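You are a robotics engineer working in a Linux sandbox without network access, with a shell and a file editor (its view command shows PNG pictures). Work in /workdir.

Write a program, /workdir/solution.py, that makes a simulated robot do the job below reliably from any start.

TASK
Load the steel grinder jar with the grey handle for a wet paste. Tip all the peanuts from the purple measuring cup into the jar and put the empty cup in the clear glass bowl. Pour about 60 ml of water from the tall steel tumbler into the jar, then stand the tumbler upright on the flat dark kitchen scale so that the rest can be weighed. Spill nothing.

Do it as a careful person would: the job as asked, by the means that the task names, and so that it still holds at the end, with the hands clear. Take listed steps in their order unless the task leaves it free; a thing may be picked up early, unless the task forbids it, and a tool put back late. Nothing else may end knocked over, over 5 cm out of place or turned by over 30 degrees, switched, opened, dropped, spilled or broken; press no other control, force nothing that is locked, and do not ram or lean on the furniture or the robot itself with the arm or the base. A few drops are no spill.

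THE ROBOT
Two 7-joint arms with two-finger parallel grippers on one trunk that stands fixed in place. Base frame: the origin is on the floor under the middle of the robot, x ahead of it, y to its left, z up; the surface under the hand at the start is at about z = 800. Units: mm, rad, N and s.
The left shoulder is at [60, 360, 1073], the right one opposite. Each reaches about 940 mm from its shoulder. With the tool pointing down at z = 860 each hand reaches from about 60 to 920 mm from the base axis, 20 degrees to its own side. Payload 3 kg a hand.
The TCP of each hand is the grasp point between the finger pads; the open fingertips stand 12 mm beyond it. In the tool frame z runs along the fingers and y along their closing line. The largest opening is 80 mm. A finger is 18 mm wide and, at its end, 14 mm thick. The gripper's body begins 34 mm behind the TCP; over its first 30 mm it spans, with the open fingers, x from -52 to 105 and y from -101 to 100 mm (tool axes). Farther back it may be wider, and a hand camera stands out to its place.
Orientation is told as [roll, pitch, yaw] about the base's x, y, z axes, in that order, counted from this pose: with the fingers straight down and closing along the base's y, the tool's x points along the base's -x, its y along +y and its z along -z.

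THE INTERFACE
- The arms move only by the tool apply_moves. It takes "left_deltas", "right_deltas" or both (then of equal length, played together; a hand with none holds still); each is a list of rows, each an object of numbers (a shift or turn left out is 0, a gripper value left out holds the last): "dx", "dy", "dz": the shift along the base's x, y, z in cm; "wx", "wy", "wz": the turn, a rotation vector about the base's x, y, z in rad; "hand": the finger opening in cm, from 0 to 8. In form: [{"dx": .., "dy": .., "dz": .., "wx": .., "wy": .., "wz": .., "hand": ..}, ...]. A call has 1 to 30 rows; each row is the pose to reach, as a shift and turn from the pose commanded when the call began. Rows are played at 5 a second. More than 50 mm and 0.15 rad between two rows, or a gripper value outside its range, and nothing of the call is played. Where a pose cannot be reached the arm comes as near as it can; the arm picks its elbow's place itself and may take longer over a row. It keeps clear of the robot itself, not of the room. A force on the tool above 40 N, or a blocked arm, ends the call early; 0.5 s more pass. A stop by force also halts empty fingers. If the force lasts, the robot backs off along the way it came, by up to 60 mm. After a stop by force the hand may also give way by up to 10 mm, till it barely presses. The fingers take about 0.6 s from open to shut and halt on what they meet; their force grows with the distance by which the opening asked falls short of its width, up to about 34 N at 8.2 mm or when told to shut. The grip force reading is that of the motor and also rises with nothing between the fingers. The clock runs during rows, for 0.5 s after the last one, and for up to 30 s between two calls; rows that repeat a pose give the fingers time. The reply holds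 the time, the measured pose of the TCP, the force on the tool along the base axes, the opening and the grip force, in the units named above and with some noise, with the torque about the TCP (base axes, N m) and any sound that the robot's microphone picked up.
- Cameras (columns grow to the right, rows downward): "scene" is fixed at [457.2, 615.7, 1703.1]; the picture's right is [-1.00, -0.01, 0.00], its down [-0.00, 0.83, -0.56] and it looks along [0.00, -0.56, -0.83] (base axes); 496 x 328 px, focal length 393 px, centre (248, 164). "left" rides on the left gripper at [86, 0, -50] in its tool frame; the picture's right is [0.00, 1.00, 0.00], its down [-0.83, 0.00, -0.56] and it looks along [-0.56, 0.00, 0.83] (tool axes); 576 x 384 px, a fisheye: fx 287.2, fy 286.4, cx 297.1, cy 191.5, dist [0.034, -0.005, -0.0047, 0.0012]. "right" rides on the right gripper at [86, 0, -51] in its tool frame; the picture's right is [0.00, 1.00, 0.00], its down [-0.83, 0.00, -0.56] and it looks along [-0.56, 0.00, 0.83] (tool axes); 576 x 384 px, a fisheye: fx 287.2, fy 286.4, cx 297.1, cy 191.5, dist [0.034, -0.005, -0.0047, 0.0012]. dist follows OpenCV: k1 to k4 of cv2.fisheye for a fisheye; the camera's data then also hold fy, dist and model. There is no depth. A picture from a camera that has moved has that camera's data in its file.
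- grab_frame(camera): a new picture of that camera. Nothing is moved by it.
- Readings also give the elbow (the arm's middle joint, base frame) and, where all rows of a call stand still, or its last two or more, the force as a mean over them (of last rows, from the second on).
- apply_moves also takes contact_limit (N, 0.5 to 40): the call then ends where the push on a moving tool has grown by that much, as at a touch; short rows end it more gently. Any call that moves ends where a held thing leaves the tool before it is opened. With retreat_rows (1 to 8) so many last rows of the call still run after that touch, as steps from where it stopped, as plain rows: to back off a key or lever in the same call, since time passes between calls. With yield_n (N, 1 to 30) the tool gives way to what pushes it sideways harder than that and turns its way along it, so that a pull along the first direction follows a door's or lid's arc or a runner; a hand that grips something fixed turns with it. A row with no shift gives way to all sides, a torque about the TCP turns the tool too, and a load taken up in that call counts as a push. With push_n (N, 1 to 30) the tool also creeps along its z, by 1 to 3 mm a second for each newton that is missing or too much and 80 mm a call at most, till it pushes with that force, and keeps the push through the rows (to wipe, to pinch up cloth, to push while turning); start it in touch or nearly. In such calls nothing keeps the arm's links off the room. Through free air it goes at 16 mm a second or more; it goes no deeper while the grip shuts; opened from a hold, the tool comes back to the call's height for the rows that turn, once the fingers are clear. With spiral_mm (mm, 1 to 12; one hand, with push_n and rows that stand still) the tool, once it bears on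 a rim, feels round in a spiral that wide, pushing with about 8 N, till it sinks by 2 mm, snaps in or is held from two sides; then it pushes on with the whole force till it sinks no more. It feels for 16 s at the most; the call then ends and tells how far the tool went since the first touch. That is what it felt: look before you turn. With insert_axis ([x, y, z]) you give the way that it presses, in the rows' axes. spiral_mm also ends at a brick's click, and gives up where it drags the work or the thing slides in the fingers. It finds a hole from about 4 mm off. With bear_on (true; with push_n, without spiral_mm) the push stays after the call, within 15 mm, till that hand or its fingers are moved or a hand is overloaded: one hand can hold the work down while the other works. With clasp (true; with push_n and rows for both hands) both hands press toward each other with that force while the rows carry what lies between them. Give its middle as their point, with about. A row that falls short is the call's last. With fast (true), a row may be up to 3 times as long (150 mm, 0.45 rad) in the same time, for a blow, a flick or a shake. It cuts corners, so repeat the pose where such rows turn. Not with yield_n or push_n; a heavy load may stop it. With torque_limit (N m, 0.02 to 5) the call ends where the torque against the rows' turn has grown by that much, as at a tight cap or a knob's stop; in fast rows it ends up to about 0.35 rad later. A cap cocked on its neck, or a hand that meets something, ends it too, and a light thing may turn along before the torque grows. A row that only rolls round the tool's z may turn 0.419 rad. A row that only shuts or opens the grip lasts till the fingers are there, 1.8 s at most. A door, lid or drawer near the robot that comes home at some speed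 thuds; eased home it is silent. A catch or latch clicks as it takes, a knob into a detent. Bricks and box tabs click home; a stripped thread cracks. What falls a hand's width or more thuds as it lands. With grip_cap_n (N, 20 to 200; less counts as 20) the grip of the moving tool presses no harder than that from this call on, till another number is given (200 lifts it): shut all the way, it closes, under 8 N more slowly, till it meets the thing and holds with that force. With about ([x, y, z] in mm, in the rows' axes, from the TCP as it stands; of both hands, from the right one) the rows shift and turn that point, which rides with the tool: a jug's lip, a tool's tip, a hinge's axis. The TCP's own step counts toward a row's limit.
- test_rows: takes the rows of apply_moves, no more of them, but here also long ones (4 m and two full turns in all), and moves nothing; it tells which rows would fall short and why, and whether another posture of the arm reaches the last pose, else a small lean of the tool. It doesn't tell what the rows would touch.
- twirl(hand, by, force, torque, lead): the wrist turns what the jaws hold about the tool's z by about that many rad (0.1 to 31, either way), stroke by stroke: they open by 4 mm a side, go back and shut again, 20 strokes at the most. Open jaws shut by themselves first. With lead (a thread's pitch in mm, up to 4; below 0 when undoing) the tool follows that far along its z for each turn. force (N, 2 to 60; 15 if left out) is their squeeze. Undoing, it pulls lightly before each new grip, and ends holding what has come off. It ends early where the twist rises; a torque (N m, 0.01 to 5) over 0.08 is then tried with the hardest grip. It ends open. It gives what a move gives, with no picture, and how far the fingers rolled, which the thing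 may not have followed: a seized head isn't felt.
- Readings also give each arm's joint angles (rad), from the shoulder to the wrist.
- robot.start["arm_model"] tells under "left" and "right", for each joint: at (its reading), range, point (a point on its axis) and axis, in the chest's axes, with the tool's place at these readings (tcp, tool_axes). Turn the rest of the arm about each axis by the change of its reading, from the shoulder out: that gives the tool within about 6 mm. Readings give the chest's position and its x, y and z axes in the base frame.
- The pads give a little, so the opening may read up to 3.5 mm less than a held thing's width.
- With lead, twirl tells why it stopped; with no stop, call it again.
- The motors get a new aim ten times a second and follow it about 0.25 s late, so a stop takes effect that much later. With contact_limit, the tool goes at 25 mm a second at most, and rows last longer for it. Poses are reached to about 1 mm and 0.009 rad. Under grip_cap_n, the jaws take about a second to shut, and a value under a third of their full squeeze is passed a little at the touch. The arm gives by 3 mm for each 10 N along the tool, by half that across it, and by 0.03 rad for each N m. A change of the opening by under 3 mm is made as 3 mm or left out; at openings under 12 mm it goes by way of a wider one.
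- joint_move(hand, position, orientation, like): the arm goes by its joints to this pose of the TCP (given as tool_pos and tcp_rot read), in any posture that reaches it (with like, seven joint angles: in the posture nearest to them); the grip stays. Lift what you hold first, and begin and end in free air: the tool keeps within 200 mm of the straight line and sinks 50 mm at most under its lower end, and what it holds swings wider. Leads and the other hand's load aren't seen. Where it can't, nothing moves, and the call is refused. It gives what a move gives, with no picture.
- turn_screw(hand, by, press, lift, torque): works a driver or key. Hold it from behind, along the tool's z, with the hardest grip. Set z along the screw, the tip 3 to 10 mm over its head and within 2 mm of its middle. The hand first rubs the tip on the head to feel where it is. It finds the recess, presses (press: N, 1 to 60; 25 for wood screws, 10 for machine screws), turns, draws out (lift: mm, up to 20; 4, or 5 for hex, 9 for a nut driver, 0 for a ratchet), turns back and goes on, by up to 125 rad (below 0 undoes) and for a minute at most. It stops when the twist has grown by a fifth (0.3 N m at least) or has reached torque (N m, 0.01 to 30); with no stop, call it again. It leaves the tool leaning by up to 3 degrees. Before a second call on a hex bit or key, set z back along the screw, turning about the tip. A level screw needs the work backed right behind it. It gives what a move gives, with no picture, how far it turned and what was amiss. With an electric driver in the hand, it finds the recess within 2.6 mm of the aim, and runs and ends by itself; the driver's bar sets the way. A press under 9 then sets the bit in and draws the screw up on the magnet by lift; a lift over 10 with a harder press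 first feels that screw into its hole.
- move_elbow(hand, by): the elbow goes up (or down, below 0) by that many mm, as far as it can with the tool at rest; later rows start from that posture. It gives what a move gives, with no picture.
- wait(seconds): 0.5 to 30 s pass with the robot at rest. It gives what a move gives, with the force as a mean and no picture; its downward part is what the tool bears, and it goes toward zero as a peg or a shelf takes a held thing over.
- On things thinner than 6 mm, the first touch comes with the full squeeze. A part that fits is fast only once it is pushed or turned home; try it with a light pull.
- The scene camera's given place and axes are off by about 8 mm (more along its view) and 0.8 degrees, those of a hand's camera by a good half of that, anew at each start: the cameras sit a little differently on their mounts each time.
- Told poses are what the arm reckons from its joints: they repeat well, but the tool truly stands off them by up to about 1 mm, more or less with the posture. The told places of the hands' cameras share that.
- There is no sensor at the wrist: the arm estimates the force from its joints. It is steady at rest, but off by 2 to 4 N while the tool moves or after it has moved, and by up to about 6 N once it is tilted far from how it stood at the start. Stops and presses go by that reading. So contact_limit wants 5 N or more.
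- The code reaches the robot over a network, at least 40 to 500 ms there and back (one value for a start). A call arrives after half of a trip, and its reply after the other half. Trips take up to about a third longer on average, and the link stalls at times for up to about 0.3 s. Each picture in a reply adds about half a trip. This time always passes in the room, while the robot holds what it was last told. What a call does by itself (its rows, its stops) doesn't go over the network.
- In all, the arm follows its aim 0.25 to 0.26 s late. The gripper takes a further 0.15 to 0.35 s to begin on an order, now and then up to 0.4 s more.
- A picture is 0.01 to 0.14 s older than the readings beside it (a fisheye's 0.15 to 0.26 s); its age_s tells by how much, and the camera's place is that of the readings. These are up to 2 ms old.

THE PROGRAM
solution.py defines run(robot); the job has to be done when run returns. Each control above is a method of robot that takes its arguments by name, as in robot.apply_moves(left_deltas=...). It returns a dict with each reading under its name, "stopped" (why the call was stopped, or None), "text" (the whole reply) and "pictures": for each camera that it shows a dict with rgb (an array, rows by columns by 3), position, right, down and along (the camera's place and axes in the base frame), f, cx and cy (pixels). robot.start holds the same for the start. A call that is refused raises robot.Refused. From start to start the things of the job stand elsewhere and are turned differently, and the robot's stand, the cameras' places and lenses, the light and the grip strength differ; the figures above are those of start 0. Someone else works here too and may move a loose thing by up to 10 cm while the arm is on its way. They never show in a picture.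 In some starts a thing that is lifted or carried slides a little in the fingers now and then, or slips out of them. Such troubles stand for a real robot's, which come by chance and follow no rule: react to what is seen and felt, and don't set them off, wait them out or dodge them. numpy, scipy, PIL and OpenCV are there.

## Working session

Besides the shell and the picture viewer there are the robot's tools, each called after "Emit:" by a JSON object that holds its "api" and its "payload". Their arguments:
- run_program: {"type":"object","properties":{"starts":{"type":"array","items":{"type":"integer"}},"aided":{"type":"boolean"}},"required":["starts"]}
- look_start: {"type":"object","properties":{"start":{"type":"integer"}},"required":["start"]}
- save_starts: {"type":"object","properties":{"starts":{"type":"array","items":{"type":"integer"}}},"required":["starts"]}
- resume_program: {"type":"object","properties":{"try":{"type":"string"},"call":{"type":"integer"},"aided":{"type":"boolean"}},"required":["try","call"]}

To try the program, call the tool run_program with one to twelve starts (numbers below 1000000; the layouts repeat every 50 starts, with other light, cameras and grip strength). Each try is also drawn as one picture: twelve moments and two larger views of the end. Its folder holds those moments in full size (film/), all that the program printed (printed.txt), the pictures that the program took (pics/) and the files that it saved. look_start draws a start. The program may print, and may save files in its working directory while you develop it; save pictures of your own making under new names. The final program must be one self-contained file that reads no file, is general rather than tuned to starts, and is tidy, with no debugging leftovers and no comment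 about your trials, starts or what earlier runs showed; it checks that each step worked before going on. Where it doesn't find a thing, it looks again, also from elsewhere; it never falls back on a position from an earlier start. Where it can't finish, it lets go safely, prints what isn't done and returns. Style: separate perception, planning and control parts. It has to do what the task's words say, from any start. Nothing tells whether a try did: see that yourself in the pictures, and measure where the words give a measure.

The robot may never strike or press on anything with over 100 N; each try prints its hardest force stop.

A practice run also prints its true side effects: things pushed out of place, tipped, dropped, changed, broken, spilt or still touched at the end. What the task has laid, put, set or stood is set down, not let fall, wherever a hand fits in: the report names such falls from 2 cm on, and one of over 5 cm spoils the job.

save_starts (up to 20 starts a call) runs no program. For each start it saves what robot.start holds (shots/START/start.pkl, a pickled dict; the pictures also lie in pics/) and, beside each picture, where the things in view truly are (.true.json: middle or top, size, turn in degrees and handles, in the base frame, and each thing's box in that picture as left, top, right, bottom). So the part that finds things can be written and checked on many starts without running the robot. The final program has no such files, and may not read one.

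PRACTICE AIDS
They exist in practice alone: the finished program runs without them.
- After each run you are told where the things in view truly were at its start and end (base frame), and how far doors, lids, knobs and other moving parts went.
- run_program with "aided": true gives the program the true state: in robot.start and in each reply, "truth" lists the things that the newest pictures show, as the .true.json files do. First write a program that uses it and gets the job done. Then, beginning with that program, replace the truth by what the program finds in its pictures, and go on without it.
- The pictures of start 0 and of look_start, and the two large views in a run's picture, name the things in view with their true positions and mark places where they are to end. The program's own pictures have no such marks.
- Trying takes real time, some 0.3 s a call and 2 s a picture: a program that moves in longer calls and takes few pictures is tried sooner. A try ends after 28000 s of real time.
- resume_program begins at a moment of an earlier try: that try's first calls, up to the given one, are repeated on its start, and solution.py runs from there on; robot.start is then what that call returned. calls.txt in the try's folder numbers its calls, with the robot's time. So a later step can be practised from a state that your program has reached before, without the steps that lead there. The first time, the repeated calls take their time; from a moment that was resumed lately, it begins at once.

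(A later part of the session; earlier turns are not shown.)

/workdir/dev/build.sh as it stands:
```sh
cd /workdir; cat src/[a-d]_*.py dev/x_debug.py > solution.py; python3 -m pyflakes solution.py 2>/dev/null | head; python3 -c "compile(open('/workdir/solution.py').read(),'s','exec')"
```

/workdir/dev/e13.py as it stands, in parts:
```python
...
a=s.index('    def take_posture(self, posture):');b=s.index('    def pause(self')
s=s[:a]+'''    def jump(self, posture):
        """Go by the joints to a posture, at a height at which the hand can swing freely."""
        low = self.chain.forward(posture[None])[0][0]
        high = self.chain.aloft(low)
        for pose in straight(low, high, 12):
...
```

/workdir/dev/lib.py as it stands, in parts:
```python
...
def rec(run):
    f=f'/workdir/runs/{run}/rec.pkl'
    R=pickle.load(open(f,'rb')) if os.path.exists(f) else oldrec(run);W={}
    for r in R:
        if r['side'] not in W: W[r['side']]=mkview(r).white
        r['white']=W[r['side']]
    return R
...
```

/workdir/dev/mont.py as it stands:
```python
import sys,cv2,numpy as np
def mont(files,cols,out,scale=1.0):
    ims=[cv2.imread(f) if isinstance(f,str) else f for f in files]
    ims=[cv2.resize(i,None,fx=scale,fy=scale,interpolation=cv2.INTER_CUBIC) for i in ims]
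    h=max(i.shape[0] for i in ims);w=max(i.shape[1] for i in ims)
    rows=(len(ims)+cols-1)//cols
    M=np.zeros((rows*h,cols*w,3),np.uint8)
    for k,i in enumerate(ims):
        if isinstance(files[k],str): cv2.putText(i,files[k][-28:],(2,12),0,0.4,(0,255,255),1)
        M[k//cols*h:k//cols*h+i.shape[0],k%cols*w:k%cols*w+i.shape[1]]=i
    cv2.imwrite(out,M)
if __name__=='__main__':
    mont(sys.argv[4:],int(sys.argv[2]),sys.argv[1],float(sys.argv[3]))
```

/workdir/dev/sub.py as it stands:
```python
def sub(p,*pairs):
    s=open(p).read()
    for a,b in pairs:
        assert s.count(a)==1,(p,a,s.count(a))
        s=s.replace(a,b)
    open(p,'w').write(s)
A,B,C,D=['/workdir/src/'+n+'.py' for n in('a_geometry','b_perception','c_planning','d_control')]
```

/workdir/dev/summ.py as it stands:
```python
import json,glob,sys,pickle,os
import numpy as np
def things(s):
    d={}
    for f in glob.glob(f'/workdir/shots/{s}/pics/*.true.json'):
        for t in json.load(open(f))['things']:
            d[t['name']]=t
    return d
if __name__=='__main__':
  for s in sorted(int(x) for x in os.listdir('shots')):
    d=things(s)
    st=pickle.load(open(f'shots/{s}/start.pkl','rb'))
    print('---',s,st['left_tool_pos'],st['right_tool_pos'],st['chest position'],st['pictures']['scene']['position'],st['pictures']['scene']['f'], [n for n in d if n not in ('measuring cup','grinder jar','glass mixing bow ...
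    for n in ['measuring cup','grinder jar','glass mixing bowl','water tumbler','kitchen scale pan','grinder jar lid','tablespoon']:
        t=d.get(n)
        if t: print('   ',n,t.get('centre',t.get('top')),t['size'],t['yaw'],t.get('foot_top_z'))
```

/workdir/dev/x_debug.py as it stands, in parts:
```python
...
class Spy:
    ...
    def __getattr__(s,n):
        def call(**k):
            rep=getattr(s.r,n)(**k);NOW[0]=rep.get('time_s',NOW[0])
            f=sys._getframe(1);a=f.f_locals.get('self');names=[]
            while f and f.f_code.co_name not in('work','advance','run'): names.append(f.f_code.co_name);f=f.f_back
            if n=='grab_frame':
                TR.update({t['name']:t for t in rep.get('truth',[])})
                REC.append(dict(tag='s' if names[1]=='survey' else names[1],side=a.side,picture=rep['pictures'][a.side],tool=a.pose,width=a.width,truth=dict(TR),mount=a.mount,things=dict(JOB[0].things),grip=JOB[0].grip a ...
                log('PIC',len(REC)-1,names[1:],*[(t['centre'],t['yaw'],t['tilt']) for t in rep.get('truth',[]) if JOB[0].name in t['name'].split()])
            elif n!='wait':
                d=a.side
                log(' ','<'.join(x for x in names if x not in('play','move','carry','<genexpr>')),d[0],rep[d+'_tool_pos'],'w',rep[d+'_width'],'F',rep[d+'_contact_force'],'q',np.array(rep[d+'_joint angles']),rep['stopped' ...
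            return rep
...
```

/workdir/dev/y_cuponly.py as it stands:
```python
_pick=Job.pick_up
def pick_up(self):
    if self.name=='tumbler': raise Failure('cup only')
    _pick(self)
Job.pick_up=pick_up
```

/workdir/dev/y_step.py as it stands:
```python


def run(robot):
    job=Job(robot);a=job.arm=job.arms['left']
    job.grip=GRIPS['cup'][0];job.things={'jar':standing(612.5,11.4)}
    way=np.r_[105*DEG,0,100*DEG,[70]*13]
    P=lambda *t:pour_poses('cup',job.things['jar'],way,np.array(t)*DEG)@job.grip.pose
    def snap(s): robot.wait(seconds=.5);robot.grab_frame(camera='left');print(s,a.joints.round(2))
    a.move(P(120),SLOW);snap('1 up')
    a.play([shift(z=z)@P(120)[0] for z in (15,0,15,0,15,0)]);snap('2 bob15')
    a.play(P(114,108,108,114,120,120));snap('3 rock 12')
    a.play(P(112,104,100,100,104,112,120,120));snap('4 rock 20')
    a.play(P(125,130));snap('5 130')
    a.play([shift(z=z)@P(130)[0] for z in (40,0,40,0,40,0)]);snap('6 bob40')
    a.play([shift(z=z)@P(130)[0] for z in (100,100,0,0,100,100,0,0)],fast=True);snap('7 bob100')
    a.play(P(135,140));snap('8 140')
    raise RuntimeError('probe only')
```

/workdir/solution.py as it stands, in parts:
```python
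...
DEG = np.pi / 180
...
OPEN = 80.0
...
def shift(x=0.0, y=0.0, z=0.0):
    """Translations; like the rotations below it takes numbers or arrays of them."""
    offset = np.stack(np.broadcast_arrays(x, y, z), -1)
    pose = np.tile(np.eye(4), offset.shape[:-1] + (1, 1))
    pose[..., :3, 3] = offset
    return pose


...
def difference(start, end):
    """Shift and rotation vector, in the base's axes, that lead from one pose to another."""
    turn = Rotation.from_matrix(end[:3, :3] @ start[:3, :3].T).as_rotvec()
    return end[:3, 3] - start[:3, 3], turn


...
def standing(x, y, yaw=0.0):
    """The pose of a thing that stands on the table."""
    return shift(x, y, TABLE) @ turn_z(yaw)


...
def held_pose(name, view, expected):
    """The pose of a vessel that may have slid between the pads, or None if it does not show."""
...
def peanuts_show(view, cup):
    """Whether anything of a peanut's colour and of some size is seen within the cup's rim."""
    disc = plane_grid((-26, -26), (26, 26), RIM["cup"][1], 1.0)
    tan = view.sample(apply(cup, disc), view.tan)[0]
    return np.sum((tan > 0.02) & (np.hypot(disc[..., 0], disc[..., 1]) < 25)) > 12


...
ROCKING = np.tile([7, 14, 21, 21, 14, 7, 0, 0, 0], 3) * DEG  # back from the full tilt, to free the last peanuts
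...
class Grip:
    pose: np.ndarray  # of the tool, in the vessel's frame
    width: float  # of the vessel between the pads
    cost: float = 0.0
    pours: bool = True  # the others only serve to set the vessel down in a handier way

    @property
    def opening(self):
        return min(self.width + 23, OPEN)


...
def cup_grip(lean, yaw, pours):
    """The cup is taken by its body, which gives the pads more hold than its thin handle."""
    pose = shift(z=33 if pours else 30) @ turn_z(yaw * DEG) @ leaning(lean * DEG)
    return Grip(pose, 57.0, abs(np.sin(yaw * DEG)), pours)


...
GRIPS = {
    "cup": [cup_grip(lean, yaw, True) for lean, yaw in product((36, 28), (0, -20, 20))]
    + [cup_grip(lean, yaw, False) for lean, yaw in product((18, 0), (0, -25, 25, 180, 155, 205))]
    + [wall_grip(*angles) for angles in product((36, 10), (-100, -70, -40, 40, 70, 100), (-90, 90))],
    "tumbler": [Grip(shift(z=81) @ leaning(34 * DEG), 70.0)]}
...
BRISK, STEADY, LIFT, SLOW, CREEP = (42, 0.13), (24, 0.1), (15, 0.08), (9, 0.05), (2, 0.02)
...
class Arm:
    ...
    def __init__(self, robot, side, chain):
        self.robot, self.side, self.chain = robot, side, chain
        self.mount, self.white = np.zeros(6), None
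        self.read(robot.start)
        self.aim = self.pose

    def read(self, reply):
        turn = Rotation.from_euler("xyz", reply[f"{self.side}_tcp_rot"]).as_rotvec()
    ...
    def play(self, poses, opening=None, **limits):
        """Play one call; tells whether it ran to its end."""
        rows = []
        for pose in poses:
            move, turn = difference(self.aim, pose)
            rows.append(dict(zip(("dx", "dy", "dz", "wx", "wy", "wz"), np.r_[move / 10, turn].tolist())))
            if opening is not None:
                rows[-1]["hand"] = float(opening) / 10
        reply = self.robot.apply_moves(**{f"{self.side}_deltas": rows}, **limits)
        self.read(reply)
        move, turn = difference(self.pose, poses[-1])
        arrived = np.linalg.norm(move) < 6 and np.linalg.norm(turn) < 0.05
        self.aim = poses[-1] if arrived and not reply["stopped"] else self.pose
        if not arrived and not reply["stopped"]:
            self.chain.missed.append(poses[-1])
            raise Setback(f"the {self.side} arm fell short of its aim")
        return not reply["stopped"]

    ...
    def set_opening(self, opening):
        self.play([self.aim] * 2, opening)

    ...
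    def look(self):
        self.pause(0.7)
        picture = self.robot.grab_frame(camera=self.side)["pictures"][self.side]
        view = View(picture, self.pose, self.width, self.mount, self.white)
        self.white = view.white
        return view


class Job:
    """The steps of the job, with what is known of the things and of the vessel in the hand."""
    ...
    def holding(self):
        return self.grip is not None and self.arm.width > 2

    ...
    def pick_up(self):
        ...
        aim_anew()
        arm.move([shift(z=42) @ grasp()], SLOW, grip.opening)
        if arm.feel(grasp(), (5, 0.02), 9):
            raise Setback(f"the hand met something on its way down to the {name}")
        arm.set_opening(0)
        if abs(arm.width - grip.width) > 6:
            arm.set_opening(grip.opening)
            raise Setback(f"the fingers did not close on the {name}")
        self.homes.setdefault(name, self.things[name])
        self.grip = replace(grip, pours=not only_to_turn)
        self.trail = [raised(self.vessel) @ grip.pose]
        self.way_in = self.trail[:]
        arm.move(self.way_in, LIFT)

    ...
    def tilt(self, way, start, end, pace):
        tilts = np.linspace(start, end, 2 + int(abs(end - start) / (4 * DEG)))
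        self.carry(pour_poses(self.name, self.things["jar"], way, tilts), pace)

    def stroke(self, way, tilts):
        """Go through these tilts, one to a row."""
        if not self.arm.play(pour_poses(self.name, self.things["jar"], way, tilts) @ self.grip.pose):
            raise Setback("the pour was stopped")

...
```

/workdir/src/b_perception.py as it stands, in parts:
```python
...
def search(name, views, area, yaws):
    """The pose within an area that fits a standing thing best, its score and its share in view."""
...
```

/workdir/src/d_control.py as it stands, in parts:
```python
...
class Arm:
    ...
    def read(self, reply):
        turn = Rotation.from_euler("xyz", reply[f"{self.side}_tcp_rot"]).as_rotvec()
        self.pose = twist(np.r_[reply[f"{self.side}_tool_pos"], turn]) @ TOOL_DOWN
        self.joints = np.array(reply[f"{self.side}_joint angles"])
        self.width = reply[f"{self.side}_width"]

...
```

View /tmp/m1.png

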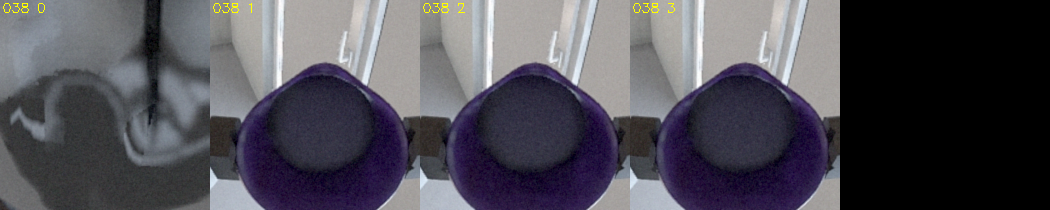

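```bash
cd /workdir; grep -E "calibrate" runs/036_start210/log.txt | cut -c1-120; python3 - <<'EOF'
import sys;sys.path.insert(0,'dev')
from lib import *
r=[r for r in rec('036_start210') if r['side']=='left'][-1]
open('/workdir/dev/y_step.py','w').write('''


def run(robot):
    np.set_printoptions(precision=1,suppress=True,linewidth=200)
    job=Job(robot);a=job.arm=job.arms['left'];a.mount=np.array(%r)
    job.grip=GRIPS['cup'][0];last=job.vessel
    for opening in (0,50,53,0,54.5):
        a.set_opening(opening);out=[]
        for k in range(5):
            r=robot.wait(seconds=1.5);v=a.look();p=held_pose('cup',v,last);last=p
            m,t=difference(np.eye(4),np.linalg.inv(job.vessel)@p);out.append(np.r_[m,t/DEG,r['left_width'],r['left_gripper_force']])
        out=np.array(out);print(opening,'mean',out.mean(0),'step',np.abs(np.diff(out,axis=0)).mean(0))
    raise RuntimeError('probe only')
'''%r['mount'].tolist())
EOF
cat dev/solution_clean_v2.py dev/y_step.py > solution.py
```

```text
  16.1 calibrate [] [-0.08  5.39 -8.23 -0.    0.   -0.  ] () 
  37.7 calibrate [] [-0.9  -1.98  4.28  0.   -0.    0.  ] () 
```

Emit:
{"api": "resume_program", "payload": {"try": "036_start210", "call": 75}}

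```text
start 210: the program crashed; ended at 368 s after 80 calls; force stops 0; side effects: measuring cup is still touched; picture: runs/039_start210/film.png
truly, at the start (base frame, mm): measuring cup middle [368.0, 62.0, 817.0], turned 73.0 degrees; grinder jar middle [627.0, 135.0, 856.0], turned 92.0 degrees; glass mixing bowl middle [391.0, -226.0, 844.0], turned 73.0 degrees; water tumbler middle [480.0, 40.0, 848.0], turned -136.0 degrees; kitchen scale pan top [378.0, 300.0, 818.0], turned -90.0 degrees; lid latch middle [629.0, 62.0, 904.0], slid to 0.0 (shut 0.0, open 9.0); pulse button middle [740.0, 431.0, 874.0], slid to -0.0 (shut 0.0, open 4.0); grinder jar lid middle [595.0, 335.0, 823.0], turned -90.0 degrees; drive coupler middle [840.0, 470.0, 954.0], turned to -0.0 degrees (shut 0.0, open 360.0); speed dial middle [735.0, 485.0, 868.0], turned to 0.0 degrees (shut 0.0, open 135.0); steel bowl middle [565.0, 500.0, 828.0], turned -90.0 degrees; coconut slice middle [629.0, -139.0, 811.0], turned -102.0 degrees; coconut slice middle [624.0, -128.0, 806.0], turned -101.0 degrees; coconut slice middle [640.0, -139.0, 808.0], turned -101.0 degrees; tablespoon middle [621.0, -195.0, 809.0], turned -101.0 degrees; jar spindle middle [626.0, 158.0, 831.0], turned to -0.0 degrees (shut 0.0, open 360.0)
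truly, at the end (base frame, mm): measuring cup middle [659.0, 102.0, 957.0], turned -61.0 degrees; grinder jar middle [627.0, 135.0, 856.0], turned 92.0 degrees; glass mixing bowl middle [391.0, -226.0, 844.0], turned 73.0 degrees; water tumbler middle [480.0, 40.0, 848.0], turned -136.0 degrees; kitchen scale pan top [378.0, 300.0, 818.0], turned -90.0 degrees; lid latch middle [629.0, 62.0, 904.0], slid to 0.0 (shut 0.0, open 9.0); jar spindle middle [626.0, 158.0, 831.0], turned to -0.0 degrees (shut 0.0, open 360.0); grinder jar lid middle [595.0, 335.0, 823.0], turned -90.0 degrees; cumin bowl middle [875.0, 185.0, 811.0], turned -90.0 degrees; chilli powder bowl middle [895.0, 90.0, 811.0], turned -90.0 degrees; coconut slice middle [624.0, -128.0, 806.0], turned -101.0 degrees; coconut slice middle [640.0, -139.0, 808.0], turned -101.0 degrees; coconut slice middle [629.0, -139.0, 811.0], turned -102.0 degrees; pulse button middle [740.0, 431.0, 874.0], slid to -0.0 (shut 0.0, open 4.0); kitchen scale middle [360.0, 300.0, 809.0], turned -90.0 degrees; tablespoon middle [621.0, -195.0, 809.0], turned -101.0 degrees
truly, parts that move: lid latch slides from 0 (shut) to 9 (open) mm: 0 at the start, 0 to 0 on the way, 0 at the end; pulse button slides from 0 (shut) to 4 (open) mm: -0 at the start, -0 to -0 on the way, -0 at the end; drive coupler turns from 0 (shut) to 360 (open) degrees: -0 at the start, -0 to -0 on the way, -0 at the end; speed dial turns from 0 (shut) to 135 (open) degrees: 0 at the start, 0 to 0 on the way, 0 at the end; jar spindle turns from 0 (shut) to 360 (open) degrees: -0 at the start, -0 to -0 on the way, -0 at the end; kitchen scale tare button slides from 0 (shut) to 2 (open) mm: -0 at the start, -0 to -0 on the way, -0 at the end
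0 mean [-0.3 -1.  -1.1  0.2 -0.6 -6.3 56.9 27.3] step [0.2 0.1 0.1 0.3 0.3 0.1 0.  0.3]
50 mean [-0.4 -1.1 -1.1  0.1 -0.4 -6.2 56.9 26.9] step [0.1 0.1 0.  0.1 0.1 0.1 0.  0.3]
53 mean [-0.2 -0.9 -0.9  0.2 -0.8 -5.5 56.9 16.7] step [0.2 0.1 0.1 0.1 0.3 0.2 0.  0.4]
0 mean [-0.4 -0.9 -1.2  0.2 -0.4 -5.8 56.9 26.4] step [0.2 0.1 0.1 0.2 0.3 0.2 0.  0.2]
54.5 mean [ 0.2 -0.9 -1.1  0.3 -1.5 -6.1 56.9 12. ] step [0.2 0.1 0.1 0.1 0.3 0.3 0.  0.5]
Traceback (most recent call last):
  File "solution.py", line 1612, in run
    raise RuntimeError('probe only')
RuntimeError: probe only
```

```bash
cd /workdir; cp dev/solution_clean_v2.py solution.py; grep -l "grip_cap_n" runs/*/solution.py | head -3; grep -h "set_opening(" runs/0{09,10,12,16,19,20}*/solution.py | tr -s ' ' | sort | uniq -c | head -12
```

```text
runs/012_start0/solution.py
runs/012_start1/solution.py
runs/012_start2/solution.py
      8  a.set_opening(grip.opening);a.rise(a.aim[2,3]+100,LIFT);a.look()
     31  arm.set_opening(0)
     20  arm.set_opening(OPEN)
     11  arm.set_opening(grip.opening)
     39  def set_opening(self, opening):
     20  self.arm.set_opening(OPEN)
     20  self.arm.set_opening(min(self.grip.width + 13, OPEN))
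     11  self.arm.set_opening(opening)
```

```bash
cd /workdir; grep -n "grip_cap_n" runs/012_start0/solution.py; python3 - <<'EOF'
import sys;sys.path.insert(0,'dev')
from lib import *
r=[r for r in rec('036_start210') if r['side']=='left'][-1]
open('/workdir/dev/y_step.py','w').write('''


def run(robot):
    np.set_printoptions(precision=1,suppress=True,linewidth=200)
    job=Job(robot);a=job.arm=job.arms['left'];a.mount=np.array(%r)
    job.grip=GRIPS['cup'][0];job.things={'jar':standing(626.9,158.3)};way=np.r_[120*DEG,0,0,[3]*13]
    job.tilt(way,0,0,LIFT);last=held_pose('cup',a.look(),job.vessel)
    for opening in (54.5,0,54.5,0,53,0,55.5,0,55.5):
        a.set_opening(opening);f=robot.wait(seconds=1)['left_gripper_force']
        job.tilt(way,0,50*DEG,LIFT);job.tilt(way,50*DEG,120*DEG,SLOW);w=a.width;job.stroke(way,120*DEG-ROCKING);job.tilt(way,120*DEG,0,STEADY)
        v=a.look();p=held_pose('cup',v,last)
        m,t=difference(np.eye(4),np.linalg.inv(last@shift(z=33))@p@shift(z=33));last=p
        print(opening,f,w,a.width,m,t/DEG,peanuts_show(v,p),flush=True)
    raise RuntimeError('probe only')
'''%r['mount'].tolist())
EOF
cat dev/solution_clean_v2.py dev/y_step.py > solution.py
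```

```text
1516:            a.move([g],STEADY);a.play([a.aim]*8,0,grip_cap_n=cap)
```

Emit:
{"api": "resume_program", "payload": {"try": "036_start210", "call": 75}}

```text
start 210: the program crashed; ended at 472 s after 67 calls; force stops 0; side effects: none; picture: runs/040_start210/film.png
truly, at the start (base frame, mm): measuring cup middle [368.0, 62.0, 817.0], turned 73.0 degrees; grinder jar middle [627.0, 135.0, 856.0], turned 92.0 degrees; glass mixing bowl middle [391.0, -226.0, 844.0], turned 73.0 degrees; water tumbler middle [480.0, 40.0, 848.0], turned -136.0 degrees; kitchen scale pan top [378.0, 300.0, 818.0], turned -90.0 degrees; lid latch middle [629.0, 62.0, 904.0], slid to 0.0 (shut 0.0, open 9.0); pulse button middle [740.0, 431.0, 874.0], slid to -0.0 (shut 0.0, open 4.0); grinder jar lid middle [595.0, 335.0, 823.0], turned -90.0 degrees; drive coupler middle [840.0, 470.0, 954.0], turned to -0.0 degrees (shut 0.0, open 360.0); speed dial middle [735.0, 485.0, 868.0], turned to 0.0 degrees (shut 0.0, open 135.0); steel bowl middle [565.0, 500.0, 828.0], turned -90.0 degrees; coconut slice middle [629.0, -139.0, 811.0], turned -102.0 degrees; coconut slice middle [624.0, -128.0, 806.0], turned -101.0 degrees; coconut slice middle [640.0, -139.0, 808.0], turned -101.0 degrees; tablespoon middle [621.0, -195.0, 809.0], turned -101.0 degrees; jar spindle middle [626.0, 158.0, 831.0], turned to -0.0 degrees (shut 0.0, open 360.0)
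truly, at the end (base frame, mm): measuring cup middle [651.0, 108.0, 898.0], turned -67.0 degrees; grinder jar middle [627.0, 135.0, 856.0], turned 92.0 degrees; glass mixing bowl middle [391.0, -226.0, 844.0], turned 73.0 degrees; water tumbler middle [480.0, 40.0, 848.0], turned -136.0 degrees; kitchen scale pan top [378.0, 300.0, 818.0], turned -90.0 degrees; lid latch middle [629.0, 62.0, 904.0], slid to 0.0 (shut 0.0, open 9.0); grinder jar lid middle [595.0, 335.0, 823.0], turned -90.0 degrees; cumin bowl middle [875.0, 185.0, 811.0], turned -90.0 degrees; chilli powder bowl middle [895.0, 90.0, 811.0], turned -90.0 degrees; coconut slice middle [624.0, -128.0, 806.0], turned -101.0 degrees; coconut slice middle [640.0, -139.0, 808.0], turned -101.0 degrees; coconut slice middle [629.0, -139.0, 811.0], turned -102.0 degrees; pulse button middle [740.0, 431.0, 874.0], slid to -0.0 (shut 0.0, open 4.0); kitchen scale middle [360.0, 300.0, 809.0], turned -90.0 degrees; tablespoon middle [621.0, -195.0, 809.0], turned -101.0 degrees; speed dial middle [735.0, 485.0, 868.0], turned to 0.0 degrees (shut 0.0, open 135.0)
truly, parts that move: lid latch slides from 0 (shut) to 9 (open) mm: 0 at the start, 0 to 0 on the way, 0 at the end; pulse button slides from 0 (shut) to 4 (open) mm: -0 at the start, -0 to -0 on the way, -0 at the end; drive coupler turns from 0 (shut) to 360 (open) degrees: -0 at the start, -0 to -0 on the way, -0 at the end; speed dial turns from 0 (shut) to 135 (open) degrees: 0 at the start, 0 to 0 on the way, 0 at the end; jar spindle turns from 0 (shut) to 360 (open) degrees: -0 at the start, -0.2 to -0 on the way, -0.2 at the end
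54.5 12.0 56.9 56.9 [-0.5  0.1 -0.5] [ 0.5 -0.9 -0.3] False
0 26.1 56.9 56.9 [ 0.6 -0.3  0.3] [-0.1 -0.4 -0.4] False
54.5 11.5 57.3 56.9 [ 0.1  0.6 -0. ] [ 0.3 -3.3 -0.8] False
0 26.3 56.9 56.6 [0.3 0.1 1.8] [ 4.3  0.3 -1.8] False
53 16.3 56.6 56.6 [0.4 0.1 0.5] [ 0.6 -1.  -0.1] False
0 26.5 56.2 55.4 [-1.8 -0.5 -0.7] [2.1 0.7 1.9] False
55.5 0.1 55.4 55.4 [-16.8  -6.5 -30.5] [-0.7  7.1 11.8] True
Traceback (most recent call last):
  File "solution.py", line 1611, in run
    m,t=difference(np.eye(4),np.linalg.inv(last@shift(z=33))@p@shift(z=33));last=p
                             ~~~~~~~~~~~~~~~~~~~~~~~~~~~~~~~^~
ValueError: matmul: Input operand 1 does not have enough dimensions (has 0, gufunc core with signature (n?,k),(k,m?)->(n?,m?) requires 1)
```

```bash
cd /workdir; cp dev/solution_clean_v2.py solution.py
```

```text
(no output)
```

```bash
cd /workdir/dev; cat > t52.py <<'EOF'
import glob,re,sys,numpy as np
rows=[]
for d in sorted(sum((glob.glob(f'/workdir/runs/{a}*') for a in sys.argv[1:]),[])):
    try: L=open(d+'/log.txt').read().split('\n')
    except: continue
    rel=[];w=[]
    for l in L:
        m=re.search(r"held_pose \['cup'\].*rel <(\S+) (\S+) (\S+) yaw (\S+) tilt (\S+)>",l)
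        if m: rel.append(np.array(m.groups(),float))
        m=re.search(r"tilt<pour_peanuts .* w (\S+)",l)
        if m: w.append(float(m.group(1)))
        m=re.search(r"Grip L\S+ lean(\d+)",l)
        if m: lean=int(m.group(1))
        m=re.search(r"peanuts_show \[\] (\w+) \((\d*)",l)
        if m and len(rel)>2:
            rows.append((d[-12:].split('/')[-1],m.group(1)=='True',lean,min(w),max(w)-min(w),abs(rel[-1][3]-rel[-2][3]),abs(rel[-1][4]),m.group(2)));break
for lean in (36,28):
    for t in (True,False):
        R=np.array([r[3:7] for r in rows if r[1]==t and r[2]==lean]).reshape(-1,4)
        if len(R): print(lean,t,len(R),'median wmin,dw,dyaw,tilt',np.median(R,0).round(1))
for lo,hi in((0,.01),(.01,.5),(.5,9)):
    R=[r[1] for r in rows if lo<=r[4]<hi];print('dw',lo,hi,sum(R),len(R))
for lo,hi in((0,.5),(.5,1.5),(1.5,99)):
    R=[r[1] for r in rows if lo<=r[5]<hi];print('dyaw',lo,hi,sum(R),len(R))
print([(r[0],r[2],r[3],round(r[4],1),round(float(r[5]),1),float(r[6]),r[7]) for r in rows if r[1]])
import collections
print(collections.Counter((r[0][:3],r[1]) for r in rows))
EOF
python3 t52.py 01 02 03
```

```text
36 True 12 median wmin,dw,dyaw,tilt [56.4  0.   1.6  1.6]
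36 False 64 median wmin,dw,dyaw,tilt [56.6  0.   2.9  1. ]
28 True 10 median wmin,dw,dyaw,tilt [55.4  0.1  3.8  2.3]
28 False 8 median wmin,dw,dyaw,tilt [55.7  0.   2.8  1.8]
dw 0 0.01 13 64
dw 0.01 0.5 7 22
dw 0.5 9 2 10
dyaw 0 0.5 3 15
dyaw 0.5 1.5 4 16
dyaw 1.5 99 15 66
[('019_start18', 28, 55.5, 0.0, 3.2, 0.0, '150'), ('019_start5', 36, 56.7, 0.0, 3.8, 1.0, '374'), ('020_start5', 36, 56.4, 0.3, 0.8, 4.1, '372'), ('020_start7', 36, 56.5, 0.0, 1.0, 2.6, '261'), ('022_start13', 28, 55.4, 0.0, 5.9, 1.3, '76'), ('022_start51', 36, 54.9, 0.3, 1.8, 9.1, '556'), ('022_start68', 28, 55.1, 0.3, 0.2, 3.6, '202'), ('022_start8', 36, 55.5, 0.0, 2.0, 2.0, '392'), ('025_start51', 36, 56.3, 0.0, 7.4, 0.6, '251'), ('025_start6', 36, 56.3, 0.4, 1.3, 5.5, '119'), ('026_start62', 36, 56.5, 0.0, 2.7, 0.7, '114'), ('027_start201', 28, 56.0, 0.0, 3.4, 2.0, '347'), ('027_start202', 28, 54.7, 0.7, 4.5, 2.2, '380'), ('027_start210', 36, 56.6, 0.0, 5.7, 0.9, '47'), ('028_start217', 36, 56.8, 0.0, 0.0, 1.1, '338'), ('028_start218', 28, 55.1, 0.3, 4.2, 2.1, '368'), ('028_start252', 28, 56.8, 0.0, 2.6, 2.4, '292'), ('030_start201', 28, 56.4, 0.4, 7.0, 7.7, '375'), ('030_start217', 36, 56.8, 0.0, 0.5, 0.5, '207'), ('036_start201', 28, 55.2, 0.2, 7.6, 5.7, '787'), ('036_start210', 36, 55.8, 0.8, 0.1, 7.9, '963'), ('036_start252', 28, 56.4, 0.0, 2.1, 3.2, '382')]
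Counter({('030', False): 10, ('027', False): 9, ('028', False): 9, ('021', False): 8, ('025', False): 7, ('016', False): 6, ('019', False): 6, ('022', False): 5, ('036', False): 5, ('020', False): 4, ('022', True): 4, ('010', False): 3, ('026', False): 3, ('027', True): 3, ('028', True): 3, ('036', True): 3, ('019', True): 2, ('020', True): 2, ('025', True): 2, ('030', True): 2, ('026', True): 1})
```

```bash
cd /workdir; rm -rf dev/src_v2; cp -r src dev/src_v2; cd dev && python3 - <<'EOF'
from sub import *
sub(C,('''    pours: bool = True  # the others only serve to set the vessel down in a handier way
''','''    pours: bool = True  # the others only serve to set the vessel down in a handier way
    squeeze: float = OPEN  # by how much the opening asked for falls short of the width
'''),
('''    """The cup is taken by its body, which gives the pads more hold than its thin handle."""''',
 '''    """The cup is taken lightly by its body, which gives the pads more hold than its thin handle."""'''),
('''    return Grip(pose, 57.0, abs(np.sin(yaw * DEG)), pours)''','''    return Grip(pose, 57.0, abs(np.sin(yaw * DEG)), pours, 3.0)'''))
sub(D,
('''        self.aim = self.pose

    def read''','''        self.aim, self.opening = self.pose, OPEN

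    def read'''),
('''        self.read(reply)
        move, turn = difference(self.pose, poses[-1])
''','''        self.read(reply)
        self.opening = self.opening if opening is None else opening
        move, turn = difference(self.pose, poses[-1])
'''),
('''        self.homes.setdefault(name, self.things[name])
''','''        if grip.squeeze < arm.width:
            arm.set_opening(arm.width - grip.squeeze)
        self.homes.setdefault(name, self.things[name])
'''),
('''self.arm.width > 2''','''self.arm.width > self.arm.opening + 1.2'''))
EOF
sed -i "s/'w',rep\[d+'_width'\],'F'/'w',rep[d+'_width'],'g',rep[d+'_gripper_force'],'F'/" x_debug.py
cd /workdir; grep -h "set_opening<pick_up" runs/0{27,28,30,36}*/log.txt | sed -E 's/.*pick_up (.) .* w ([0-9.]+).*/\1 \2/' | awk '$2<62{print $1, int($2*2+.5)/2}' | sort | uniq -c | tr '\n' ';'; echo;  grep -h "set_opening<let_go" runs/0{27,28,30,36}*/log.txt | sed -E 's/.* w ([0-9.]+).*/\1/' | sort | uniq -c | tr -s '\n ' ' '; grep -h -B0 -E " w [0-9]\.[0-9] " runs/0{27,28,30,36}*/log.txt | sed -E 's/.* w ([0-9.]+).*/\1/' | sort | uniq -c | tr -s '\n ' ' '; sh dev/build.sh; cat dev/y_cuponly.py >> solution.py
```

```text
      2 l 55.5;      3 l 56;     13 l 56.5;     11 l 57;      1 r 55.5;      3 r 56;     17 r 56.5;     14 r 57;
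 3 69.4 4 69.5 6 69.6 4 69.7 13 69.8 3 69.9 7 70.0 3 70.1 6 70.2 2 70.3 8 70.4 1 70.5 2 70.6 4 79.6 2 79.7 4 79.8 6 79.9 7 80.0 1 80.1  7 -- 10 0.0 
```

Emit:
{"api": "run_program", "payload": {"starts": [201,202,210,217,218,252,51,68], "aided": true}}

```text
start 201: the program ran to its end; ended at 473 s after 160 calls; force stops 0; side effects: none; picture: runs/041_start201/film.png
truly, at the start (base frame, mm): measuring cup middle [384.0, 9.0, 817.0], turned -100.0 degrees; grinder jar middle [716.0, 128.0, 856.0], turned -48.0 degrees; glass mixing bowl middle [378.0, -222.0, 844.0], turned 4.0 degrees; water tumbler middle [545.0, 99.0, 848.0], turned 101.0 degrees; kitchen scale pan top [428.0, 350.0, 818.0], turned -90.0 degrees; lid latch middle [667.0, 182.0, 904.0], slid to 0.0 (shut 0.0, open 9.0); kitchen scale middle [410.0, 350.0, 809.0], turned -90.0 degrees; grinder jar lid middle [645.0, 385.0, 823.0], turned -90.0 degrees; kitchen scale tare button middle [324.0, 295.0, 819.0], slid to -0.0 (shut 0.0, open 2.0)
truly, at the end (base frame, mm): measuring cup middle [391.0, -215.0, 824.0], turned 55.0 degrees; grinder jar middle [716.0, 128.0, 856.0], turned -48.0 degrees; glass mixing bowl middle [378.0, -222.0, 844.0], turned 4.0 degrees; water tumbler middle [545.0, 99.0, 848.0], turned 101.0 degrees; kitchen scale pan top [428.0, 350.0, 818.0], turned -90.0 degrees
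truly, parts that move: lid latch slides from 0 (shut) to 9 (open) mm: 0 at the start, 0 to 0 on the way, 0 at the end; kitchen scale tare button slides from 0 (shut) to 2 (open) mm: -0 at the start, -0 to -0 on the way, -0 at the end; jar spindle turns from 0 (shut) to 360 (open) degrees: -0 at the start, -0 to -0 on the way, -0 at the end; pulse button slides from 0 (shut) to 4 (open) mm: -0 at the start, -0 to -0 on the way, -0 at the end; speed dial turns from 0 (shut) to 135 (open) degrees: 0 at the start, 0 to 0 on the way, 0 at the end
Trying anew: there are still peanuts in the cup.
Trying anew: there are still peanuts in the cup.
Trying anew: the cup has slid.
Stopping: cup only.
Not done: pouring the water into the jar; standing the tumbler on the scale.

start 202: the program ran to its end; ended at 260 s after 101 calls; force stops 0; side effects: none; picture: runs/041_start202/film.png
truly, at the start (base frame, mm): measuring cup middle [452.0, -201.0, 817.0], turned -1.0 degrees; grinder jar middle [701.0, 63.0, 856.0], turned -138.0 degrees; glass mixing bowl middle [341.0, -430.0, 844.0], turned 87.0 degrees; water tumbler middle [293.0, 85.0, 848.0], turned -82.0 degrees; kitchen scale pan top [428.0, 250.0, 818.0], turned -90.0 degrees; coconut slice middle [679.0, -189.0, 811.0], turned -102.0 degrees; tablespoon middle [671.0, -245.0, 809.0], turned -101.0 degrees; coconut slice middle [674.0, -178.0, 806.0], turned -101.0 degrees; coconut slice middle [690.0, -190.0, 808.0], turned -101.0 degrees
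truly, at the end (base frame, mm): measuring cup middle [358.0, -445.0, 829.0], turned 12.0 degrees; grinder jar middle [701.0, 63.0, 856.0], turned -138.0 degrees; glass mixing bowl middle [341.0, -430.0, 844.0], turned 87.0 degrees; water tumbler middle [293.0, 85.0, 848.0], turned -82.0 degrees; kitchen scale pan top [428.0, 250.0, 818.0], turned -90.0 degrees
truly, parts that move: jar spindle turns from 0 (shut) to 360 (open) degrees: -0 at the start, -0 to -0 on the way, 0 at the end; lid latch slides from 0 (shut) to 9 (open) mm: 0 at the start, 0 to 0 on the way, 0 at the end; kitchen scale tare button slides from 0 (shut) to 2 (open) mm: -0 at the start, -0 to -0 on the way, -0 at the end; pulse button slides from 0 (shut) to 4 (open) mm: -0 at the start, -0 to -0 on the way, -0 at the end; drive coupler turns from 0 (shut) to 360 (open) degrees: -0 at the start, -0 to -0 on the way, -0 at the end; speed dial turns from 0 (shut) to 135 (open) degrees: 0 at the start, 0 to 0 on the way, 0 at the end
Trying anew: the cup has slid.
Stopping: cup only.
Not done: pouring the water into the jar; standing the tumbler on the scale.

start 210: the program ran to its end; ended at 388 s after 130 calls; force stops 0; side effects: none; picture: runs/041_start210/film.png
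truly, at the start (base frame, mm): measuring cup middle [368.0, 62.0, 817.0], turned 73.0 degrees; grinder jar middle [627.0, 135.0, 856.0], turned 92.0 degrees; glass mixing bowl middle [391.0, -226.0, 844.0], turned 73.0 degrees; water tumbler middle [480.0, 40.0, 848.0], turned -136.0 degrees; kitchen scale pan top [378.0, 300.0, 818.0], turned -90.0 degrees; lid latch middle [629.0, 62.0, 904.0], slid to 0.0 (shut 0.0, open 9.0); pulse button middle [740.0, 431.0, 874.0], slid to -0.0 (shut 0.0, open 4.0); grinder jar lid middle [595.0, 335.0, 823.0], turned -90.0 degrees; drive coupler middle [840.0, 470.0, 954.0], turned to -0.0 degrees (shut 0.0, open 360.0); speed dial middle [735.0, 485.0, 868.0], turned to 0.0 degrees (shut 0.0, open 135.0); steel bowl middle [565.0, 500.0, 828.0], turned -90.0 degrees; coconut slice middle [629.0, -139.0, 811.0], turned -102.0 degrees; coconut slice middle [624.0, -128.0, 806.0], turned -101.0 degrees; coconut slice middle [640.0, -139.0, 808.0], turned -101.0 degrees; tablespoon middle [621.0, -195.0, 809.0], turned -101.0 degrees; jar spindle middle [626.0, 158.0, 831.0], turned to -0.0 degrees (shut 0.0, open 360.0)
truly, at the end (base frame, mm): measuring cup middle [382.0, -239.0, 824.0], turned -99.0 degrees; grinder jar middle [627.0, 135.0, 856.0], turned 92.0 degrees; glass mixing bowl middle [391.0, -226.0, 844.0], turned 73.0 degrees; water tumbler middle [480.0, 40.0, 848.0], turned -136.0 degrees; kitchen scale pan top [378.0, 300.0, 818.0], turned -90.0 degrees
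truly, parts that move: lid latch slides from 0 (shut) to 9 (open) mm: 0 at the start, 0 to 0 on the way, 0 at the end; pulse button slides from 0 (shut) to 4 (open) mm: -0 at the start, -0 to -0 on the way, -0 at the end; drive coupler turns from 0 (shut) to 360 (open) degrees: -0 at the start, -0 to -0 on the way, -0 at the end; speed dial turns from 0 (shut) to 135 (open) degrees: 0 at the start, 0 to 0 on the way, 0 at the end; jar spindle turns from 0 (shut) to 360 (open) degrees: -0 at the start, -0 to -0 on the way, -0 at the end; kitchen scale tare button slides from 0 (shut) to 2 (open) mm: -0 at the start, -0 to -0 on the way, -0 at the end
Trying anew: there are still peanuts in the cup.
Stopping: cup only.
Not done: pouring the water into the jar; standing the tumbler on the scale.

start 217: the program ran to its end; ended at 234 s after 91 calls; force stops 0; side effects: none; picture: runs/041_start217/film.png
truly, at the start (base frame, mm): measuring cup middle [447.0, 2.0, 817.0], turned -131.0 degrees; grinder jar middle [633.0, 11.0, 856.0], turned 177.0 degrees; glass mixing bowl middle [341.0, -402.0, 844.0], turned -32.0 degrees; water tumbler middle [430.0, 136.0, 848.0], turned 49.0 degrees; kitchen scale pan top [378.0, 300.0, 818.0], turned -90.0 degrees; pulse button middle [740.0, 431.0, 874.0], slid to -0.0 (shut 0.0, open 4.0); drive coupler middle [840.0, 470.0, 954.0], turned to -0.0 degrees (shut 0.0, open 360.0); lid latch middle [706.0, 7.0, 904.0], slid to 0.0 (shut 0.0, open 9.0); grinder jar lid middle [595.0, 335.0, 823.0], turned -90.0 degrees; tablespoon middle [621.0, -195.0, 809.0], turned -101.0 degrees; coconut slice middle [629.0, -139.0, 811.0], turned -102.0 degrees; coconut slice middle [624.0, -128.0, 806.0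], turned -101.0 degrees; coconut slice middle [640.0, -139.0, 808.0], turned -101.0 degrees; speed dial middle [735.0, 485.0, 868.0], turned to 0.0 degrees (shut 0.0, open 135.0); jar spindle middle [610.0, 12.0, 831.0], turned to -0.0 degrees (shut 0.0, open 360.0)
truly, at the end (base frame, mm): measuring cup middle [342.0, -387.0, 824.0], turned 110.0 degrees; grinder jar middle [633.0, 11.0, 856.0], turned 177.0 degrees; glass mixing bowl middle [341.0, -402.0, 844.0], turned -32.0 degrees; water tumbler middle [430.0, 136.0, 848.0], turned 49.0 degrees; kitchen scale pan top [378.0, 300.0, 818.0], turned -90.0 degrees
truly, parts that move: pulse button slides from 0 (shut) to 4 (open) mm: -0 at the start, -0 to -0 on the way, -0 at the end; drive coupler turns from 0 (shut) to 360 (open) degrees: -0 at the start, -0 to -0 on the way, -0 at the end; lid latch slides from 0 (shut) to 9 (open) mm: 0 at the start, 0 to 0 on the way, 0 at the end; speed dial turns from 0 (shut) to 135 (open) degrees: 0 at the start, 0 to 0 on the way, 0 at the end; jar spindle turns from 0 (shut) to 360 (open) degrees: -0 at the start, -0 to -0 on the way, 0 at the end; kitchen scale tare button slides from 0 (shut) to 2 (open) mm: -0 at the start, -0 to -0 on the way, -0 at the end
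Stopping: cup only.
Not done: pouring the water into the jar; standing the tumbler on the scale.

start 218: the program ran to its end; ended at 240 s after 93 calls; force stops 0; side effects: none; picture: runs/041_start218/film.png
truly, at the start (base frame, mm): measuring cup middle [465.0, -22.0, 817.0], turned -55.0 degrees; grinder jar middle [735.0, 134.0, 856.0], turned 6.0 degrees; glass mixing bowl middle [352.0, -335.0, 844.0], turned -91.0 degrees; water tumbler middle [599.0, -17.0, 848.0], turned -86.0 degrees; kitchen scale pan top [428.0, 300.0, 818.0], turned -90.0 degrees; lid latch middle [663.0, 127.0, 904.0], slid to 0.0 (shut 0.0, open 9.0); kitchen scale middle [410.0, 300.0, 809.0], turned -90.0 degrees; kitchen scale tare button middle [324.0, 245.0, 819.0], slid to -0.0 (shut 0.0, open 2.0); grinder jar lid middle [645.0, 335.0, 823.0], turned -90.0 degrees; jar spindle middle [758.0, 137.0, 831.0], turned to -0.0 degrees (shut 0.0, open 360.0)
truly, at the end (base frame, mm): measuring cup middle [360.0, -324.0, 823.0], turned 64.0 degrees; grinder jar middle [735.0, 134.0, 856.0], turned 6.0 degrees; glass mixing bowl middle [352.0, -335.0, 844.0], turned -91.0 degrees; water tumbler middle [599.0, -17.0, 848.0], turned -86.0 degrees; kitchen scale pan top [428.0, 300.0, 818.0], turned -90.0 degrees
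truly, parts that move: lid latch slides from 0 (shut) to 9 (open) mm: 0 at the start, 0 to 0 on the way, 0 at the end; kitchen scale tare button slides from 0 (shut) to 2 (open) mm: -0 at the start, -0 to -0 on the way, -0 at the end; jar spindle turns from 0 (shut) to 360 (open) degrees: -0 at the start, -0.1 to -0 on the way, -0.1 at the end; pulse button slides from 0 (shut) to 4 (open) mm: -0 at the start, -0 to -0 on the way, -0 at the end; speed dial turns from 0 (shut) to 135 (open) degrees: 0 at the start, 0 to 0 on the way, 0 at the end
Stopping: cup only.
Not done: pouring the water into the jar; standing the tumbler on the scale.

start 252: the program ran to its end; ended at 286 s after 110 calls; force stops 0; side effects: none; picture: runs/041_start252/film.png
truly, at the start (base frame, mm): measuring cup middle [452.0, -201.0, 817.0], turned -1.0 degrees; grinder jar middle [701.0, 63.0, 856.0], turned -138.0 degrees; glass mixing bowl middle [341.0, -430.0, 844.0], turned 87.0 degrees; water tumbler middle [293.0, 85.0, 848.0], turned -82.0 degrees; kitchen scale pan top [428.0, 250.0, 818.0], turned -90.0 degrees; lid latch middle [755.0, 112.0, 904.0], slid to 0.0 (shut 0.0, open 9.0); tablespoon middle [671.0, -245.0, 809.0], turned -101.0 degrees; coconut slice middle [679.0, -189.0, 811.0], turned -102.0 degrees; coconut slice middle [690.0, -190.0, 808.0], turned -101.0 degrees; coconut slice middle [674.0, -178.0, 806.0], turned -101.0 degrees; grinder jar lid middle [645.0, 285.0, 823.0], turned -90.0 degrees; jar spindle middle [684.0, 48.0, 831.0], turned to -0.0 degrees (shut 0.0, open 360.0); pulse button middle [790.0, 381.0, 874.0], slid to -0.0 (shut 0.0, open 4.0); kitchen scale middle [410.0, 250.0, 809.0], turned -90.0 degrees
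truly, at the end (base frame, mm): measuring cup middle [354.0, -434.0, 823.0], turned -6.0 degrees; grinder jar middle [701.0, 63.0, 856.0], turned -138.0 degrees; glass mixing bowl middle [341.0, -430.0, 844.0], turned 86.0 degrees; water tumbler middle [293.0, 85.0, 848.0], turned -82.0 degrees; kitchen scale pan top [428.0, 250.0, 818.0], turned -90.0 degrees
truly, parts that move: lid latch slides from 0 (shut) to 9 (open) mm: 0 at the start, 0 to 0 on the way, 0 at the end; jar spindle turns from 0 (shut) to 360 (open) degrees: -0 at the start, -0 to -0 on the way, -0 at the end; pulse button slides from 0 (shut) to 4 (open) mm: -0 at the start, -0 to -0 on the way, -0 at the end; kitchen scale tare button slides from 0 (shut) to 2 (open) mm: -0 at the start, -0 to -0 on the way, -0 at the end; drive coupler turns from 0 (shut) to 360 (open) degrees: -0 at the start, -0 to -0 on the way, -0 at the end; speed dial turns from 0 (shut) to 135 (open) degrees: 0 at the start, 0 to 0 on the way, 0 at the end
Trying anew: there are still peanuts in the cup.
Stopping: cup only.
Not done: pouring the water into the jar; standing the tumbler on the scale.

start 51: the program ran to its end; ended at 305 s after 111 calls; force stops 0; side effects: none; picture: runs/041_start51/film.png
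truly, at the start (base frame, mm): measuring cup middle [384.0, 9.0, 817.0], turned -100.0 degrees; grinder jar middle [716.0, 128.0, 856.0], turned -48.0 degrees; glass mixing bowl middle [378.0, -222.0, 844.0], turned 4.0 degrees; water tumbler middle [545.0, 99.0, 848.0], turned 101.0 degrees; kitchen scale pan top [428.0, 350.0, 818.0], turned -90.0 degrees; lid latch middle [667.0, 182.0, 904.0], slid to 0.0 (shut 0.0, open 9.0)
truly, at the end (base frame, mm): measuring cup middle [389.0, -214.0, 823.0], turned 49.0 degrees; grinder jar middle [716.0, 128.0, 856.0], turned -48.0 degrees; glass mixing bowl middle [378.0, -222.0, 844.0], turned 4.0 degrees; water tumbler middle [545.0, 99.0, 848.0], turned 101.0 degrees; kitchen scale pan top [428.0, 350.0, 818.0], turned -90.0 degrees
truly, parts that move: lid latch slides from 0 (shut) to 9 (open) mm: 0 at the start, 0 to 0 on the way, 0 at the end; jar spindle turns from 0 (shut) to 360 (open) degrees: -0 at the start, -0 to -0 on the way, -0 at the end; pulse button slides from 0 (shut) to 4 (open) mm: -0 at the start, -0 to -0 on the way, -0 at the end; kitchen scale tare button slides from 0 (shut) to 2 (open) mm: -0 at the start, -0 to -0 on the way, -0 at the end; drive coupler turns from 0 (shut) to 360 (open) degrees: -0 at the start, -0 to -0 on the way, -0 at the end; speed dial turns from 0 (shut) to 135 (open) degrees: 0 at the start, 0 to 0 on the way, 0 at the end
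Trying anew: there are still peanuts in the cup.
Stopping: cup only.
Not done: pouring the water into the jar; standing the tumbler on the scale.

start 68: the program ran to its end; ended at 230 s after 93 calls; force stops 0; side effects: none; picture: runs/041_start68/film.png
truly, at the start (base frame, mm): measuring cup middle [465.0, -22.0, 817.0], turned -55.0 degrees; grinder jar middle [735.0, 134.0, 856.0], turned 6.0 degrees; glass mixing bowl middle [352.0, -335.0, 844.0], turned -91.0 degrees; water tumbler middle [599.0, -17.0, 848.0], turned -86.0 degrees; kitchen scale pan top [428.0, 300.0, 818.0], turned -90.0 degrees; lid latch middle [663.0, 127.0, 904.0], slid to 0.0 (shut 0.0, open 9.0); grinder jar lid middle [645.0, 335.0, 823.0], turned -90.0 degrees; pulse button middle [790.0, 431.0, 874.0], slid to -0.0 (shut 0.0, open 4.0); steel bowl middle [615.0, 500.0, 828.0], turned -90.0 degrees; speed dial middle [785.0, 485.0, 868.0], turned to 0.0 degrees (shut 0.0, open 135.0); kitchen scale middle [410.0, 300.0, 809.0], turned -90.0 degrees; tablespoon middle [671.0, -195.0, 809.0], turned -101.0 degrees; drive coupler middle [890.0, 470.0, 954.0], turned to -0.0 degrees (shut 0.0, open 360.0); coconut slice middle [679.0, -139.0, 811.0], turned -102.0 degrees; coconut slice middle [690.0, -139.0, 808.0], turned -101.0 degrees; coconut slice middle [674.0, -128.0, 806.0], turned -101.0 degrees
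truly, at the end (base frame, mm): measuring cup middle [360.0, -314.0, 828.0], turned 28.0 degrees; grinder jar middle [735.0, 134.0, 856.0], turned 6.0 degrees; glass mixing bowl middle [352.0, -335.0, 844.0], turned -91.0 degrees; water tumbler middle [599.0, -17.0, 848.0], turned -86.0 degrees; kitchen scale pan top [428.0, 300.0, 818.0], turned -90.0 degrees
truly, parts that move: lid latch slides from 0 (shut) to 9 (open) mm: 0 at the start, 0 to 0 on the way, 0 at the end; pulse button slides from 0 (shut) to 4 (open) mm: -0 at the start, -0 to -0 on the way, -0 at the end; speed dial turns from 0 (shut) to 135 (open) degrees: 0 at the start, 0 to 0 on the way, 0 at the end; drive coupler turns from 0 (shut) to 360 (open) degrees: -0 at the start, -0 to -0 on the way, -0 at the end; jar spindle turns from 0 (shut) to 360 (open) degrees: -0 at the start, -0 to -0 on the way, -0 at the end; kitchen scale tare button slides from 0 (shut) to 2 (open) mm: -0 at the start, -0 to -0 on the way, -0 at the end
Stopping: cup only.
Not done: pouring the water into the jar; standing the tumbler on the scale.
```

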